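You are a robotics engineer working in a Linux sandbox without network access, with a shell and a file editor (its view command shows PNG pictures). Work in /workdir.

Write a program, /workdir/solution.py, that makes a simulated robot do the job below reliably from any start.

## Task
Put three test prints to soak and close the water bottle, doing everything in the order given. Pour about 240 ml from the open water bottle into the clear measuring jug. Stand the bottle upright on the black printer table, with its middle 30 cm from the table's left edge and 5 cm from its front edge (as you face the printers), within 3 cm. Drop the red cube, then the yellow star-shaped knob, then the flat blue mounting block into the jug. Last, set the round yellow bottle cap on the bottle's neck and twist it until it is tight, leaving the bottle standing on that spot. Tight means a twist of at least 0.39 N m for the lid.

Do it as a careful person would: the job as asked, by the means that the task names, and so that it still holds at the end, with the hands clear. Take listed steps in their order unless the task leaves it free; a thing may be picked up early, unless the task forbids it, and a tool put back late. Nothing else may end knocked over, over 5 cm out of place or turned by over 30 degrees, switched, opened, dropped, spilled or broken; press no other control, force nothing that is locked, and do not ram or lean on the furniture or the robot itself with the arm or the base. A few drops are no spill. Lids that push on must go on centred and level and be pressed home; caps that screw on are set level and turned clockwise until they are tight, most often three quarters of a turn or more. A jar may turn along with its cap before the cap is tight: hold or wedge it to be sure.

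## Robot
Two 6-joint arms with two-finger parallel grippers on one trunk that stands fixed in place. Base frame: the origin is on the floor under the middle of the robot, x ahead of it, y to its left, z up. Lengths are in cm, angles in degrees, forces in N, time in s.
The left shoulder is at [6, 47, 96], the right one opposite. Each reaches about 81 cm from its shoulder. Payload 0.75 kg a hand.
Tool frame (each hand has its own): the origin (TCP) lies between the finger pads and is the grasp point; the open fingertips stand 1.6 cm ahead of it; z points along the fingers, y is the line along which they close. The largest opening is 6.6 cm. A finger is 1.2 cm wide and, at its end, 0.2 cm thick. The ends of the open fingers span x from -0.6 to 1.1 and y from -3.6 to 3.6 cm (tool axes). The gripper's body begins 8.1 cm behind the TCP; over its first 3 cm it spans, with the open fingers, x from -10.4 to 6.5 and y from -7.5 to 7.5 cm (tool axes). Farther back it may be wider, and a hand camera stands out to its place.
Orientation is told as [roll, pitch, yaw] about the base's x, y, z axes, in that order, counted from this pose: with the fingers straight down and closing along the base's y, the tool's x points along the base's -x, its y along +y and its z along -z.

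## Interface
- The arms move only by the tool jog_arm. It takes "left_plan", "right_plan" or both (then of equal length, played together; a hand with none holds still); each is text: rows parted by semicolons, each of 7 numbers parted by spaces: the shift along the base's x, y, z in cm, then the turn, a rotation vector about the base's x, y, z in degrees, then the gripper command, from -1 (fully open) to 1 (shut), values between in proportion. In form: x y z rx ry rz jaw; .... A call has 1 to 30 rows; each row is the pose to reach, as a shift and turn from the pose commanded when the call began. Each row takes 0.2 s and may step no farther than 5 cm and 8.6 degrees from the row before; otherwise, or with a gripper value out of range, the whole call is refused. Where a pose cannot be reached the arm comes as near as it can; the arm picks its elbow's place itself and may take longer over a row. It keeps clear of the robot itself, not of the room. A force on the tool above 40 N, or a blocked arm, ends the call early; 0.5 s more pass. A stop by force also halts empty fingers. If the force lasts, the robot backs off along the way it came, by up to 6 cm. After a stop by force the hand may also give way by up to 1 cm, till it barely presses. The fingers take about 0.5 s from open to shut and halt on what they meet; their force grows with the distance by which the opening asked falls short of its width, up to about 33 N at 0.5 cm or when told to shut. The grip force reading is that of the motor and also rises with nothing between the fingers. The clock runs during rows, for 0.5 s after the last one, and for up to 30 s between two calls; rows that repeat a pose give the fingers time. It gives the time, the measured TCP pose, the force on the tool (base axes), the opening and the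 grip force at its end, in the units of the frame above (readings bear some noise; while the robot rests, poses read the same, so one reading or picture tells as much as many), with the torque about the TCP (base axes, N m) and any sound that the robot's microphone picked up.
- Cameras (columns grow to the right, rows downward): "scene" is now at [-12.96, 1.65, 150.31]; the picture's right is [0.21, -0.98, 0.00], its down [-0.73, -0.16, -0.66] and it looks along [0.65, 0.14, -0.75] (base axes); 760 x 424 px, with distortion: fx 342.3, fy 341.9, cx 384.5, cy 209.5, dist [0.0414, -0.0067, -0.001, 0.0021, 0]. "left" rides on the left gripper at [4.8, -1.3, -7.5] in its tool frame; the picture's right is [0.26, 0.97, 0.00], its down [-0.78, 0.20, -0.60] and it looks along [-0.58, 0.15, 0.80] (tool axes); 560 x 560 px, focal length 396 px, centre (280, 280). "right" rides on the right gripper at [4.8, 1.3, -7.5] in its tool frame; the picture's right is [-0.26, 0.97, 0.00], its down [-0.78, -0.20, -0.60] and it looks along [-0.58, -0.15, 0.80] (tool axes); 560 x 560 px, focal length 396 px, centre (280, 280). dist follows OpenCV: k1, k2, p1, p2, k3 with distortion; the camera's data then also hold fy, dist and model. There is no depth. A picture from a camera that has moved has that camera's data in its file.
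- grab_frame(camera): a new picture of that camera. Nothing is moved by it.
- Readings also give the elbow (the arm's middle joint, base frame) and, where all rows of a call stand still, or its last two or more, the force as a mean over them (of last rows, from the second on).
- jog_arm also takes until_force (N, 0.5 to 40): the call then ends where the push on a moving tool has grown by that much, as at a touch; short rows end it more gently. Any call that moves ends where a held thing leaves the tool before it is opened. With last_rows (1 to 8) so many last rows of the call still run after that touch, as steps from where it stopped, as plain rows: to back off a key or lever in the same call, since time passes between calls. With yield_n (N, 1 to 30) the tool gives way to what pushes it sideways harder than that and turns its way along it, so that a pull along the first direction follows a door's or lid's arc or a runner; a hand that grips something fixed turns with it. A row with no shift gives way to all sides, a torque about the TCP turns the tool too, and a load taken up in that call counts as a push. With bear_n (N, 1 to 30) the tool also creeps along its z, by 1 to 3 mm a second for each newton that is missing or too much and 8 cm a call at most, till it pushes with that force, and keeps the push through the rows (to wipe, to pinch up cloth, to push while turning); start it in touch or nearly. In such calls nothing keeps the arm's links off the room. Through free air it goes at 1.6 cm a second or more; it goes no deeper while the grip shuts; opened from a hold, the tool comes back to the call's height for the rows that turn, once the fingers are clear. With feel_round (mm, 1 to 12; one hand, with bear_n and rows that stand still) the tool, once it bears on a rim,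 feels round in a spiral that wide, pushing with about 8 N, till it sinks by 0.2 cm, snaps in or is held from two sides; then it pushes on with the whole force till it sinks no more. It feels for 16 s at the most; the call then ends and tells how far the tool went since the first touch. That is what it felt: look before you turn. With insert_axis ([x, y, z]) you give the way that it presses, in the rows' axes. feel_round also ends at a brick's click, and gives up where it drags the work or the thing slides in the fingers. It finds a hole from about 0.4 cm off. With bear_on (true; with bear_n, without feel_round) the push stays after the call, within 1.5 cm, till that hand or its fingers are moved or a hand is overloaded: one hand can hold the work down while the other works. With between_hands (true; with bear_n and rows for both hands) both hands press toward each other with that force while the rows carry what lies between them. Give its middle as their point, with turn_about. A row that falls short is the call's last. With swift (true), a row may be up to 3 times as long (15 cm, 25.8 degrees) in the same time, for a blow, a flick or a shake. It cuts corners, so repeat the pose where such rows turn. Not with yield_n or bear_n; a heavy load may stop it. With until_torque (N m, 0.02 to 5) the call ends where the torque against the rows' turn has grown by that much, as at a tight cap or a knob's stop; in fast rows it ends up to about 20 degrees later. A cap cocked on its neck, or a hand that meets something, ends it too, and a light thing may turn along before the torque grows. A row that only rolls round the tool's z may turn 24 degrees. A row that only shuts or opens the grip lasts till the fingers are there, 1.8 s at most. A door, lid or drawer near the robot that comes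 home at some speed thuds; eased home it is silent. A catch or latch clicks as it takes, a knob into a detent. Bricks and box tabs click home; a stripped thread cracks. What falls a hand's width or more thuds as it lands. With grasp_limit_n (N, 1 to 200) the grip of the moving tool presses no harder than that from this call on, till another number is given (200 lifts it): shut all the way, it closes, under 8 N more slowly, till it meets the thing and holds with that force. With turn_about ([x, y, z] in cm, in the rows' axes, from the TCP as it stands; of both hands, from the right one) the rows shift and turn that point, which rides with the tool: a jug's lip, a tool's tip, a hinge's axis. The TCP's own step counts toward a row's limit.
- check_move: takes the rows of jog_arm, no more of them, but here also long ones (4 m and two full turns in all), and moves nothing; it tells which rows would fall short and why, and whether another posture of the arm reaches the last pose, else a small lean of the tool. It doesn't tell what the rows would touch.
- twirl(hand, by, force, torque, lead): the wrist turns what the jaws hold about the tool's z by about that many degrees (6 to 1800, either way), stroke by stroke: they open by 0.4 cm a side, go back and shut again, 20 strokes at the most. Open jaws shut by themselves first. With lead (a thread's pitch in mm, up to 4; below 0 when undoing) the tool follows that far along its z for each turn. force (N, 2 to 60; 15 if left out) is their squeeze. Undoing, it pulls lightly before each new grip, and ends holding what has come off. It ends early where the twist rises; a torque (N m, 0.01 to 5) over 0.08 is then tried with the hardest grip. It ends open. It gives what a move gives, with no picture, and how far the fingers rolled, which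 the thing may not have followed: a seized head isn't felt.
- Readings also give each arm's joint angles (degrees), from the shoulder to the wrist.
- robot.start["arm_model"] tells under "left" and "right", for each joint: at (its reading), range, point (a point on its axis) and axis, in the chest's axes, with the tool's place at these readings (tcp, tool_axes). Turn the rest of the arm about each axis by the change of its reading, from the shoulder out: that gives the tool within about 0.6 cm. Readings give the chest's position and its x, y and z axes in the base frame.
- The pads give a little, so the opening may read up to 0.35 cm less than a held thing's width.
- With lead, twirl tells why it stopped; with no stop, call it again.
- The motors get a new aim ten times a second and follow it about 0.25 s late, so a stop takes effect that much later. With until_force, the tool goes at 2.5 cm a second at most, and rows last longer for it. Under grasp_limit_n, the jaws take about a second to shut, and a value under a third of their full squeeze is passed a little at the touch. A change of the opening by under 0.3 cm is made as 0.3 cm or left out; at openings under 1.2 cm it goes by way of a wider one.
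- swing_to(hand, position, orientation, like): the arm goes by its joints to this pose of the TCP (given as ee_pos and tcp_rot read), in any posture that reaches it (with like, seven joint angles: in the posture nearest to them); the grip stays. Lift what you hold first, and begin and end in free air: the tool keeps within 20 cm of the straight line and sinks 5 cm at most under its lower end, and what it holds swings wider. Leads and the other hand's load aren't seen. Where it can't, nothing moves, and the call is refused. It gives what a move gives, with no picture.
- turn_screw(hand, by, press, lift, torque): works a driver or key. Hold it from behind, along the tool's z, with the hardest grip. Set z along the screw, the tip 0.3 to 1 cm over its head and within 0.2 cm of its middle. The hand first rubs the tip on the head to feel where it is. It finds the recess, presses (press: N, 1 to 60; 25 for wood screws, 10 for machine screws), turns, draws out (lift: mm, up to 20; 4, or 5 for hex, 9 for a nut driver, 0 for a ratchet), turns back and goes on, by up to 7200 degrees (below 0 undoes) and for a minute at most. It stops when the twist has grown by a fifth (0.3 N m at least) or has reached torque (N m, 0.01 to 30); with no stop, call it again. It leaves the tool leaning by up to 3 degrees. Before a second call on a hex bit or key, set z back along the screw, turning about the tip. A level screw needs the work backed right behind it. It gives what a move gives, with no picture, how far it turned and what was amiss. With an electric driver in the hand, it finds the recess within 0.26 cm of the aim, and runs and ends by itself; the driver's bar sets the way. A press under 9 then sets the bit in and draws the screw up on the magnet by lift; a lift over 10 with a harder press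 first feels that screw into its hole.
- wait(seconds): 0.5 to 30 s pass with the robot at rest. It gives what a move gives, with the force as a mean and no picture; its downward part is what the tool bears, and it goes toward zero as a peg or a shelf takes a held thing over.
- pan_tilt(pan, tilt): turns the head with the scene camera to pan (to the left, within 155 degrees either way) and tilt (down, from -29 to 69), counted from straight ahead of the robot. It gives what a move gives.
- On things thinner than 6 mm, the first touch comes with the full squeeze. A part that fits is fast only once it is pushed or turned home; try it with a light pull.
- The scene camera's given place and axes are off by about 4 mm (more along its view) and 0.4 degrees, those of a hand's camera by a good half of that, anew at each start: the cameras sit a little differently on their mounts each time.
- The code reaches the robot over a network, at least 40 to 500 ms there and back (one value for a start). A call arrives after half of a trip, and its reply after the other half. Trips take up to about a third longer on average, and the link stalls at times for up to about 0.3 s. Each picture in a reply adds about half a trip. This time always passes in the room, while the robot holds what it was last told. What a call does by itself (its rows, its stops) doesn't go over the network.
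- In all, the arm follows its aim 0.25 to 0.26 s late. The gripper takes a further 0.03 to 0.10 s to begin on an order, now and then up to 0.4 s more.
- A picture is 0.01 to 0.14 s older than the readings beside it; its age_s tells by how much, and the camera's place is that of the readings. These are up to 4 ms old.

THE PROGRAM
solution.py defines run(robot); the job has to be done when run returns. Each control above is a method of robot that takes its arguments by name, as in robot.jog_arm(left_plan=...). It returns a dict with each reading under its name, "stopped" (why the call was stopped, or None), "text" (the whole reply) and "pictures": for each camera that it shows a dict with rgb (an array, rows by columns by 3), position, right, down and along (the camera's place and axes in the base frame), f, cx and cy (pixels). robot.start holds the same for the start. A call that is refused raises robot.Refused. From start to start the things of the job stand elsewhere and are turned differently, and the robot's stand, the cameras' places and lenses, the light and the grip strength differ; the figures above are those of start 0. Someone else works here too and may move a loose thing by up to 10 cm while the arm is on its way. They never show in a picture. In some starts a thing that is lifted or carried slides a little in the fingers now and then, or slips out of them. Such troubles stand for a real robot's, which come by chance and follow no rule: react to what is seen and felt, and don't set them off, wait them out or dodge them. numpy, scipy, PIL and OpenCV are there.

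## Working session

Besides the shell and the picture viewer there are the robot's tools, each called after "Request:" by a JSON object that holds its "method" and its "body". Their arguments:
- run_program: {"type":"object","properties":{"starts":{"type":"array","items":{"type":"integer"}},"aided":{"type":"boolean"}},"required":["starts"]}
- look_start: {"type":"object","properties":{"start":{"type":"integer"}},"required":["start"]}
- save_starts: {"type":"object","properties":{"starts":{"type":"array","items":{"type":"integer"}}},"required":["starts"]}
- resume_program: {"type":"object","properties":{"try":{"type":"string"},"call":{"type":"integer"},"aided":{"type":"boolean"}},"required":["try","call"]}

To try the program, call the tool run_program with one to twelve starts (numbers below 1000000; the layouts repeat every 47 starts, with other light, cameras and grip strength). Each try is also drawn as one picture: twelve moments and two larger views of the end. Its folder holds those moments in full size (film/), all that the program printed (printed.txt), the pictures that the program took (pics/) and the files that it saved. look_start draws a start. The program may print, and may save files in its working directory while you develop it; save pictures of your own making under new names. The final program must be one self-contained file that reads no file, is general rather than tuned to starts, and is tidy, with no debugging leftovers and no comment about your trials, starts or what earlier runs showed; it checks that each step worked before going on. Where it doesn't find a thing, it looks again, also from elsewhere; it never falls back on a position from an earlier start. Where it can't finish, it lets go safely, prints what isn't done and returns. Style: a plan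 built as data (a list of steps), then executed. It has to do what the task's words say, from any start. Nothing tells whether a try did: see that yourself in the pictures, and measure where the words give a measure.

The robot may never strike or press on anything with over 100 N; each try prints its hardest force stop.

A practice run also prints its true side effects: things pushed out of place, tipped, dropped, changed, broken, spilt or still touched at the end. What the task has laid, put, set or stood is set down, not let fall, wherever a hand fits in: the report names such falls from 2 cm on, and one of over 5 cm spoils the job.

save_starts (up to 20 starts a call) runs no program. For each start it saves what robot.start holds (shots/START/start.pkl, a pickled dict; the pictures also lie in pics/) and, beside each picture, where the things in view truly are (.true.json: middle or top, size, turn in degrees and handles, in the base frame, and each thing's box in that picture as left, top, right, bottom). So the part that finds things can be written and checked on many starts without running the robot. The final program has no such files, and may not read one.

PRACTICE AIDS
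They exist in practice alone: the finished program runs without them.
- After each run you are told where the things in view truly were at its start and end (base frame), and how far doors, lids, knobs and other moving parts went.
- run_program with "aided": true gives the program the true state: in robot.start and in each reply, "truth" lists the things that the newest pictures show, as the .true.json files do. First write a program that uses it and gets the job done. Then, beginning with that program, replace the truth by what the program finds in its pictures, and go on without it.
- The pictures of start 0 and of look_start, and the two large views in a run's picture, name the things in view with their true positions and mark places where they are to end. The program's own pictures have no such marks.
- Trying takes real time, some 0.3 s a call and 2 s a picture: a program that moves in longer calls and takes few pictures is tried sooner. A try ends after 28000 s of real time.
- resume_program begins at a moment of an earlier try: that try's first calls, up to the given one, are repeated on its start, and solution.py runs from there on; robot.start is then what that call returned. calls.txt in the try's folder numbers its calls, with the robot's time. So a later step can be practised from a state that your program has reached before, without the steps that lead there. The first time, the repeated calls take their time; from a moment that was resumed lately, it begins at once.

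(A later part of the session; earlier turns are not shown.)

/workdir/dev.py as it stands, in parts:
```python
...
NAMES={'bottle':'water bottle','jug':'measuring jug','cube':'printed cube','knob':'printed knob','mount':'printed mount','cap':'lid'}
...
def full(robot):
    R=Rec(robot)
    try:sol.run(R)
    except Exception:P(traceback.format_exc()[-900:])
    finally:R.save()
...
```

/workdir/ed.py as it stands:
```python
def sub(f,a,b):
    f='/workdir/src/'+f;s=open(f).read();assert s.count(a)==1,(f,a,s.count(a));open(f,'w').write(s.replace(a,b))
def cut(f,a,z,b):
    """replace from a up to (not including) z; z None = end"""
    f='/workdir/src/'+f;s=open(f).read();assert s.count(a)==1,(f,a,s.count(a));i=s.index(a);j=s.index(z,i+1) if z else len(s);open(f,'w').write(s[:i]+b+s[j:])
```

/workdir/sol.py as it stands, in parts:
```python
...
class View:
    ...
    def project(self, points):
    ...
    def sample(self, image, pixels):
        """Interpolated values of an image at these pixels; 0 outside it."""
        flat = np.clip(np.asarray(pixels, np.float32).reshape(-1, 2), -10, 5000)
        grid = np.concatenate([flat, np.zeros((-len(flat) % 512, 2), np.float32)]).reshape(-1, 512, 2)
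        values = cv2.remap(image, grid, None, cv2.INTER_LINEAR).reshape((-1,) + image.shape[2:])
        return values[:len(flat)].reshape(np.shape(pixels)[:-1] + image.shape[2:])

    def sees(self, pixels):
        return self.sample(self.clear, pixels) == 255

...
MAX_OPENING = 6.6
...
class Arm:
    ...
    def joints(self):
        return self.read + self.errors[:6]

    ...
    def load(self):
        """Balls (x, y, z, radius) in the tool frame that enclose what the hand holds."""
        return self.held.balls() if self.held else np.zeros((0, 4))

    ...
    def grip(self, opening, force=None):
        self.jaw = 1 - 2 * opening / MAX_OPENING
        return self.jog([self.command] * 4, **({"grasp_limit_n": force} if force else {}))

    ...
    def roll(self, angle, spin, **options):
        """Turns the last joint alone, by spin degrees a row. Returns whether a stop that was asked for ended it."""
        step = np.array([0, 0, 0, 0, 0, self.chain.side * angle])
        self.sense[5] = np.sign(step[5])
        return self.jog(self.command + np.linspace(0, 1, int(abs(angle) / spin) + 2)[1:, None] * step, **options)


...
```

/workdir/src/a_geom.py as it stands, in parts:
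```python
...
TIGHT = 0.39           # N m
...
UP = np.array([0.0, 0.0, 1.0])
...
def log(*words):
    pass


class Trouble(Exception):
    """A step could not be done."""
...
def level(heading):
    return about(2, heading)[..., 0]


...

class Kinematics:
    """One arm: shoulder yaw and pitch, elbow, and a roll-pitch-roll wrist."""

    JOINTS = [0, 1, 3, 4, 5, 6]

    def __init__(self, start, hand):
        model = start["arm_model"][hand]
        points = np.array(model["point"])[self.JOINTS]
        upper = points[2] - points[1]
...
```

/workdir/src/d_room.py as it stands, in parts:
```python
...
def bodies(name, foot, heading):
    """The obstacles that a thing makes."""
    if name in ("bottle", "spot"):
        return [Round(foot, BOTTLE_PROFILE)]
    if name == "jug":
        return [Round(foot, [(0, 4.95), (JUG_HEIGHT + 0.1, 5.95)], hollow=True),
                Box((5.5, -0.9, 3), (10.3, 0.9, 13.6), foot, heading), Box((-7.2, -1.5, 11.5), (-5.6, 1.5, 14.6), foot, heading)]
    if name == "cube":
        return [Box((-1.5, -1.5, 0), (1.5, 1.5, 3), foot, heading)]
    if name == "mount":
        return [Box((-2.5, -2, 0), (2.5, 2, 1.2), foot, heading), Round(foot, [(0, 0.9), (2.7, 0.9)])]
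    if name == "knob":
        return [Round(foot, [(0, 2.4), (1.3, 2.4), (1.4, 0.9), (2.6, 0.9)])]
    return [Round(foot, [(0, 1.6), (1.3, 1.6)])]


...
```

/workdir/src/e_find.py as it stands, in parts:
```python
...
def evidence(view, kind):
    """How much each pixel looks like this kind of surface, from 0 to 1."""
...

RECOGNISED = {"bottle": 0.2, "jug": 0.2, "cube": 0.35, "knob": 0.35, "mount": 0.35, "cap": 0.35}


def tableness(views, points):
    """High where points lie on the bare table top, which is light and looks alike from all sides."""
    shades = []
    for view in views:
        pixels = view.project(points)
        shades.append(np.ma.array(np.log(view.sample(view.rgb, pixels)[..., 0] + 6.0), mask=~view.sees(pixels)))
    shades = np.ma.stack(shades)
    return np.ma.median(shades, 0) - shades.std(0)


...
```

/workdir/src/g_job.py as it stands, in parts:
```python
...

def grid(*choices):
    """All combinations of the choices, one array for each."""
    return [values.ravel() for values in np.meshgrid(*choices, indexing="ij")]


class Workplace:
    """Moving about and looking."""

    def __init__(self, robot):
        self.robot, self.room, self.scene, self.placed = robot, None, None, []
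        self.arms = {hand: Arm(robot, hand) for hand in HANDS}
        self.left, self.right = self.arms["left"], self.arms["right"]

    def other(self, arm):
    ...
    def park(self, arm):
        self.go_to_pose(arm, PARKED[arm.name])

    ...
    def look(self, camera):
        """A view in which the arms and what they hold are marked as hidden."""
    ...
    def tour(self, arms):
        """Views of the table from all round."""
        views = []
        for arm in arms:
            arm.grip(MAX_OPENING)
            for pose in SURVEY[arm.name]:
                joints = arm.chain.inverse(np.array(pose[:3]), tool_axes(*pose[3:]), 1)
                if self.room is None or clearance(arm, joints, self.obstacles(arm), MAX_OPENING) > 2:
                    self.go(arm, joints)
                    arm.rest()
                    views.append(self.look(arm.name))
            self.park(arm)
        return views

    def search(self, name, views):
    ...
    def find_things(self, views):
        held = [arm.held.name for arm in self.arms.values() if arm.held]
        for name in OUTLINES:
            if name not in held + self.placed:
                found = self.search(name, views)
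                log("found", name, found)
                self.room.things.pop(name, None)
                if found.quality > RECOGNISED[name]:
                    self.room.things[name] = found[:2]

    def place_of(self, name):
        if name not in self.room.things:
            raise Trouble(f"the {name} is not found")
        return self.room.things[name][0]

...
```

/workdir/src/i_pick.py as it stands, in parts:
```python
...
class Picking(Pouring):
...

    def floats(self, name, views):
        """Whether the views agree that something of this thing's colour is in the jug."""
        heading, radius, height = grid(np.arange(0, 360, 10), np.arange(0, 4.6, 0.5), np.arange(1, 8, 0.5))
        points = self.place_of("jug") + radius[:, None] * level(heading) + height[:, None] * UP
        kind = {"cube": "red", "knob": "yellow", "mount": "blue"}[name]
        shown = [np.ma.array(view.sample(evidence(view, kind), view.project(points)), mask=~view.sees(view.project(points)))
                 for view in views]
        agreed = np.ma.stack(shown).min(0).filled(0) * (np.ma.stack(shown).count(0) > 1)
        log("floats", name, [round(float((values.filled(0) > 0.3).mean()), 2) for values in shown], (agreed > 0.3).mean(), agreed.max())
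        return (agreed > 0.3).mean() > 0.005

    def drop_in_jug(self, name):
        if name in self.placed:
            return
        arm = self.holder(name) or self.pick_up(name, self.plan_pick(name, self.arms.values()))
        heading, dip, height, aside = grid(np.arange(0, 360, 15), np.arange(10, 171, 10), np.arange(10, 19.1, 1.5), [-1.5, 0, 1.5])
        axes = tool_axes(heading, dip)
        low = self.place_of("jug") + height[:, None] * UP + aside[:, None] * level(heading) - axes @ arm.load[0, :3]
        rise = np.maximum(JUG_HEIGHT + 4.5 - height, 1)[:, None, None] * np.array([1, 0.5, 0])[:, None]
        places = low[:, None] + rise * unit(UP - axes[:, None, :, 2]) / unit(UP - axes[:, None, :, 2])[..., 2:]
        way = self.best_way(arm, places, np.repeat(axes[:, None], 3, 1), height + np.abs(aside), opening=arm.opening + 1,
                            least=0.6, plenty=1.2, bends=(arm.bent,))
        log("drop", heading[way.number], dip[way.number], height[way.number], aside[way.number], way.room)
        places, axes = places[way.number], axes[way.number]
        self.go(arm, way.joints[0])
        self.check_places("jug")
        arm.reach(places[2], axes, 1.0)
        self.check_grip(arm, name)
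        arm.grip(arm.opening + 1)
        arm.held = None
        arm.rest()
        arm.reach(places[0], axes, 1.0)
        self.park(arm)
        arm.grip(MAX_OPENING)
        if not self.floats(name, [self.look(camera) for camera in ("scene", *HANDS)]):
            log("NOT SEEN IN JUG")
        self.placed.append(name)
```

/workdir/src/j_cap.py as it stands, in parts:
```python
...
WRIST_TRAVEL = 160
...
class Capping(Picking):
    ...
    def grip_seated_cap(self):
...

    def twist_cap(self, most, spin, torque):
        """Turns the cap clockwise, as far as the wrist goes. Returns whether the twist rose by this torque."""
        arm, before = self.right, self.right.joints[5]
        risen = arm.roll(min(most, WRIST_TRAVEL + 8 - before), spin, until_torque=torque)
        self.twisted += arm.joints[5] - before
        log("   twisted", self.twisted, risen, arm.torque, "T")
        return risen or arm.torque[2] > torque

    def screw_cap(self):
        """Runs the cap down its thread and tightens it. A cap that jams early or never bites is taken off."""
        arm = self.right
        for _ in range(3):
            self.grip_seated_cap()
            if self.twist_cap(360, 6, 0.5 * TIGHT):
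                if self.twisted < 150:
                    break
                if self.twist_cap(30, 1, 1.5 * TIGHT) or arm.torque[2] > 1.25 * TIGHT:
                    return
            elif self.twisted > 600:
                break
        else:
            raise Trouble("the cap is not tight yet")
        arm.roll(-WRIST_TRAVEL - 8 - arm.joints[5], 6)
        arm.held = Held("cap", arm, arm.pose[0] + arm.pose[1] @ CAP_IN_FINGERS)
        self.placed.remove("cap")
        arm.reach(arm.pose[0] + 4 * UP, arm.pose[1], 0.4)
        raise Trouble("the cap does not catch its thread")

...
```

```bash
cd /workdir; python3 - <<'P'
from ed import *
cut('j_cap.py','    def twist_cap(self','        arm.roll(-WRIST_TRAVEL - 8','''    def twist_cap(self, most, spin, **options):
        """Turns the cap clockwise, as far as the wrist goes. Returns whether a stop that was asked for ended it."""
        arm, before = self.right, self.right.joints[5]
        stopped = arm.roll(min(most, WRIST_TRAVEL + 8 - before), spin, **options)
        self.twisted += arm.joints[5] - before
        log("   twisted", self.twisted, stopped, arm.torque[2], arm.opening, "T")
        return stopped

    def tighten_cap(self):
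        """Turns on in small steps. Returns whether the twist at the wrist came to be safely above what is asked."""
        twists = []
        while len(twists) < 12 and max(twists, default=0) < TIGHT + 0.22:
            self.twist_cap(4, 2)
            twists.append(self.right.torque[2])
        return max(twists) > TIGHT + 0.12

    def screw_cap(self):
        """Runs the cap down its thread and tightens it. A cap that jams early or never bites is taken off."""
        arm = self.right
        for _ in range(4):
            self.grip_seated_cap()
            if self.twist_cap(360, 5.5, until_torque=0.5 * TIGHT) or arm.torque[2] > 0.5 * TIGHT:
                if self.twisted < 150:
                    break
                if self.tighten_cap():
                    return
            elif self.twisted > 600:
                break
        else:
            raise Trouble("the cap is not tight yet")
''')
cut('i_pick.py','    def floats(self','    def drop_in_jug(','')
cut('i_pick.py','        self.park(arm)\n        arm.grip(MAX_OPENING)\n        if not self.floats',None,'''        views = [self.look(arm.name)]
        self.park(arm)
        if not floats(name, views + [self.look("scene")], self.place_of("jug")):
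            raise Trouble(f"the {name} is not seen in the jug")
        self.placed.append(name)
''')
sub('e_find.py','def tableness(','''def floats(name, views, jug):
    """Whether most views agree that something of this print's colour is in the jug."""
    heading, radius, height = grid(np.arange(0, 360, 10), np.arange(0.5, 4.6, 0.5), np.arange(1, 7, 0.5))
    points = jug + radius[:, None] * level(heading) + height[:, None] * UP
    shown = np.ma.stack([np.ma.array(view.sample(evidence(view, PRINTS[name]), view.project(points)),
                                     mask=~view.sees(view.project(points))) for view in views])
    log("floats", name, (shown.filled(0) > 0.6).mean(1), np.mean(np.ma.median(shown, 0).filled(0) > 0.3))
    return np.mean(np.ma.median(shown, 0).filled(0) > 0.3) > 0.02


def tableness(''')
sub('e_find.py','RECOGNISED = {','PRINTS = {"cube": "red", "knob": "yellow", "mount": "blue"}\nRECOGNISED = {')
cut('g_job.py','def grid(','class Workplace','')
sub('a_geom.py','class Kinematics:','''def grid(*choices):
    """All combinations of the choices, one array for each."""
    return [values.ravel() for values in np.meshgrid(*choices, indexing="ij")]


class Kinematics:''')
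sub('g_job.py','''                    self.room.things[name] = found[:2]
''','''                    self.room.things[name] = found[:2]
                elif name in PRINTS and "jug" in self.room.things and floats(name, views, self.place_of("jug")):
                    self.placed.append(name)
''')
sub('d_room.py','if name in ("bottle", "spot"):','if name == "bottle":')
P
sh build.sh; cat > solution.py <<'P'
import sys
sys.path.insert(0,'/workdir')
from dev import full
def run(robot):full(robot)
P
cat > e30.py <<'P'
from dev import *
import sys,json
# corner and things of all layouts
for s in range(47):
    T={}
    for c in['scene','left','right']:
        for t in json.load(open(f'/workdir/shots/{s}/pics/000_{c}.true.json'))['things']:T.setdefault(t['name'],t)
    c=np.array(T['printer table']['top'])-[10,-17,0]
    print(s,c[:2].astype(int),*[f"{n[0]}{np.round([T[m]['centre'][0]-c[0],c[1]-T[m]['centre'][1]]).astype(int)}" if m in T else n[0]+'?' for n,m in NAMES.items()])
P
python3 e30.py | sed 's/\[ /[/g; s/  / /g'
```

```text
0 [30 20] b[10 22] j[7 8] c[6 18] k[14 30] m[14 38] c[3 24]
1 [30 20] b[13 21] j[8 7] c[4 18] k[13 30] m[14 38] c[3 24]
2 [30 20] b[13 23] j[7 6] c[3 17] k[14 31] m[14 38] c[3 24]
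3 [30 15] b[14 21] j[7 6] c[4 18] k[13 30] m[14 38] c[3 24]
4 [25 25] b[14 24] j[8 5] c[8 15] k[14 31] m[14 38] c[3 24]
5 [30 20] b[10 22] j[7 8] c[2 18] k[14 31] m[14 38] c[3 24]
6 [30 15] b[14 24] j[7 6] c[2 18] k[13 32] m[14 38] c[3 24]
7 [30 15] b[10 22] j[7 5] c[4 18] k[14 31] m[14 38] c[3 24]
8 [30 20] b[13 22] j[8 7] c[4 18] k[13 30] m[14 37] c[3 24]
9 [25 25] b[12 20] j[7 7] c[2 17] k[15 30] m[14 38] c[3 24]
10 [25 15] b[13 22] j[7 7] c[6 18] k[13 30] m[14 38] c[3 24]
11 [25 25] b[10 22] j[8 5] c[6 18] k[13 30] m[14 38] c[3 24]
12 [30 25] b[11 20] j[7 6] c[2 18] k[14 31] m[14 38] c[3 24]
13 [35 20] b[15 19] j[6 8] c[6 18] k[15 30] m[14 38] c[3 24]
14 [30 20] b[12 20] j[8 7] c[4 18] k[16 31] m[14 38] c[3 24]
15 [30 20] b[14 21] j[6 6] c[3 18] k[14 31] m[14 38] c[3 24]
16 [30 20] b[10 22] j[6 7] c[3 18] k[12 29] m[13 36] c[3 24]
17 [35 25] b[14 17] j[7 6] c[3 15] k[14 31] m[14 38] c[3 24]
18 [30 25] b[14 18] j[7 8] c[2 17] k[15 31] m[14 38] c[3 24]
19 [30 20] b[13 21] j[7 7] c[2 17] k[14 31] m[14 38] c[3 24]
20 [35 25] b[10 22] j[6 6] c[6 18] k[13 30] m[14 38] c[3 24]
21 [30 25] b[13 22] j[9 4] c[9 14] k[14 30] m[14 38] c[3 24]
22 [30 25] b[14 18] j[4 6] c[2 17] k[14 30] m[14 38] c[3 24]
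23 [30 20] b[11 21] j[10 5] c[2 18] k[15 30] m[14 38] c[3 24]
24 [30 15] b[10 22] j[7 8] c[6 18] k[13 31] m[14 38] c[3 24]
25 [25 25] b[14 19] j[8 5] c[3 16] k[13 28] m[14 38] c[3 24]
26 [35 20] b[13 22] j[7 8] c[3 18] k[14 31] m[14 38] c[3 24]
27 [25 25] b[13 21] j[7 5] c[3 19] k[15 30] m[14 38] c[3 24]
28 [25 20] b[14 21] j[8 6] c[2 18] k[15 30] m[14 38] c[3 24]
29 [30 20] b[11 24] j[9 6] c[2 16] k[15 31] m[14 38] c[3 24]
30 [25 20] b[14 22] j[8 7] c[4 18] k[15 31] m[14 38] c[3 24]
31 [25 15] b[14 22] j[7 6] c[4 19] k[12 30] m[14 38] c[3 24]
32 [25 15] b[13 18] j[8 7] c[5 15] k[16 31] m[14 38] c[3 24]
33 [30 20] b[14 22] j[6 9] c[14 14] k[14 31] m[14 38] c[3 24]
34 [30 20] b[14 20] j[7 9] c[2 17] k[16 31] m[14 38] c[3 24]
35 [30 20] b[13 22] j[10 6] c[2 17] k[14 31] m[14 38] c[3 24]
36 [25 25] b[13 20] j[7 8] c[6 19] k[15 30] m[14 38] c[3 24]
37 [30 20] b[14 23] j[6 7] c[6 16] k[14 31] m[14 38] c[3 24]
38 [30 25] b[13 20] j[6 7] c[3 17] k[14 31] m[14 38] c[3 24]
39 [30 20] b[10 22] j[9 6] c[3 18] k[12 30] m[14 38] c[3 24]
40 [35 25] b[11 20] j[4 7] c[2 19] k[13 30] m[14 37] c[3 24]
41 [30 15] b[13 18] j[5 6] c[5 17] k[14 31] m[14 38] c[3 24]
42 [25 25] b[10 22] j[7 7] c[3 18] k[12 30] m[14 38] c[3 24]
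43 [30 25] b[10 22] j[6 6] c[3 19] k[13 30] m[14 37] c[3 24]
44 [30 20] b[14 18] j[5 8] c[5 18] k[15 31] m[14 38] c[3 24]
45 [30 15] b[10 22] j[6 6] c[5 16] k[13 29] m[14 38] c[3 24]
46 [30 15] b[10 22] j[8 6] c[6 18] k[15 30] m[14 38] c[3 24]
```

```bash
cd /workdir; ls; wc -l src/*; cat build.sh; cat solution.py; cat dev.py
```

```text
__pycache__
an.py
ba.py
build.sh
camerr.py
data.py
dev.py
e1.py
e10.py
e11.py
e12.py
e13.py
e14.py
e15.py
e16.py
e17.py
e18.py
e19.py
e2.py
e20.py
e21.py
e22.py
e23.py
e24.py
e25.py
e26.py
e27.py
e28.py
e29.py
e3.py
e30.py
e4.py
e5.py
e6.py
e7.py
e8.py
e9.py
ed.py
fit.py
lay.py
lib.py
mont.py
pics
recal.py
runs
shots
sol.py
solution.py
src
start0
sv.py
t1.py
t10.py
t11.py
t12.py
t13.py
t14.py
t15.py
t16.py
t17.py
t18.py
t19.py
t2.py
t20.py
t21.py
t22.py
t23.py
t24.py
t27.py
t3.py
t4.py
t5.py
t6.py
t7.py
t8.py
t9.py
tab.py
truecams.pkl
v
  141 src/a_geom.py
  205 src/b_view.py
  243 src/c_arm.py
  144 src/d_room.py
  181 src/e_find.py
   96 src/f_gauge.py
  160 src/g_job.py
  169 src/h_pour.py
  138 src/i_pick.py
  158 src/j_cap.py
   70 src/k_run.py
 1705 total
cd /workdir; python3 - <<'P'
import glob
open('sol.py','w').write('\n\n'.join(open(f).read() for f in sorted(glob.glob('src/*.py'))))
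P
import sys
sys.path.insert(0,'/workdir')
from dev import full
def run(robot):full(robot)
from sol import *
import pickle,os,time,sol,copy,traceback
np.set_printoptions(precision=2,suppress=True,linewidth=220)
def fmt(x):
    if isinstance(x,(float,np.floating)):return f'{x:.2f}'
    if isinstance(x,(tuple,list)):return '('+' '.join(map(fmt,x))+')'
    return ' '.join(str(x).split()).replace('[ ','[')
def P(*a):print(*map(fmt,a),file=open('o.txt','a'))
NAMES={'bottle':'water bottle','jug':'measuring jug','cube':'printed cube','knob':'printed knob','mount':'printed mount','cap':'lid'}
CUR={'views':[],'rec':None}
class Rec:
    """records all calls"""
    def __init__(s,robot):s._r=robot;s.start=robot.start;s.Refused=robot.Refused;s.log=[('start',{},robot.start)];s.n=0;s.true={};CUR['rec']=s
    def __getattr__(s,n):
        if n.startswith('_'):raise AttributeError(n)
        def f(**k):
            r=getattr(s._r,n)(**k);s.n+=1;s.log.append((n,k,{a:b for a,b in r.items() if a!='pictures'}))
            if r.get('stopped'):P('STOP',s.n,n,r['stopped'][:120])
            if r.get('sound') or r.get('sounds'):P('SOUND',s.n,r.get('sound') or r.get('sounds'))
            for t in r.get('truth') or []:
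                if 'centre' in t and t['name'] in NAMES.values():
                    o=s.true.get(t['name']);s.true[t['name']]=t
                    if o and min(o['centre'][2],t['centre'][2])>0 and abs(o['centre'][2]-t['centre'][2])<.3 and norm(np.array(o['centre'])-t['centre'])>.7 and t.get('foot_top_z',[99])[0]<76.3:P('MOVED',s.n,n,t['name'],o['centre'],t['centre'],t.get('tilt'))
            return r
        return f
    def __reduce__(s):return (int,(s.n,))
    def save(s):pickle.dump(s.log,open('log.pkl','wb'));pickle.dump(CUR['views'],open('V.pkl','wb'))
def keep(job):pickle.dump(job,open(f'state{job.robot.n}.pkl','wb'))
def log(*a):
    R=CUR['rec']
    if R is None:return
    for x in a:
        if isinstance(x,View):
            v=copy.copy(x);v.maps={};v.features=None;v.n=R.n;v.true=dict(R.true);v.original=None;CUR['views'].append(v)
    if a[0]=='view':return
    if a[0]=='done':keep(a[2]);P('== done',a[1],'state',R.n,'t',max(x.time for x in a[2].arms.values()));return
    def T():
        if 'lid' not in R.true or 'water bottle' not in R.true:return ''
        a,b=R.true['lid'],R.true['water bottle']
        return np.array(a['centre'])-b['centre'],a['tilt'],b['tilt'],a['yaw'],b['yaw']
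    P(R.n,*[T() if isinstance(x,str) and x=='T' else x for x in a if not isinstance(x,View)])
sol.print=P;sol.log=log
def restore(path,robot=None):
    job=pickle.load(open('/workdir/runs/'+path,'rb'))
    if hasattr(job,'finished'):job.placed=job.finished
    job.twisted=getattr(job,'twisted',0.)
    if robot is not None:
        R=Rec(robot);R.n=job.robot;job.robot=R;R.start=pickle.load(open('/workdir/runs/'+path.split('/')[0]+'/log.pkl','rb'))[0][2]
        R.log[0]=('start',{},R.start)
        for a in job.arms.values():a.robot=R
    return job
def full(robot):
    R=Rec(robot)
    try:sol.run(R)
    except Exception:P(traceback.format_exc()[-900:])
    finally:R.save()
def resume(robot,path,first,last=99):
    J=restore(path,robot)
    try:
        for words,step,args in PLAN[first:last]:
            if not J.carry_out(step,args):P('FAILED',words);J.let_go();break
            log('done',words,J)
    except Exception:P(traceback.format_exc()[-900:])
    finally:J.robot.save()
```

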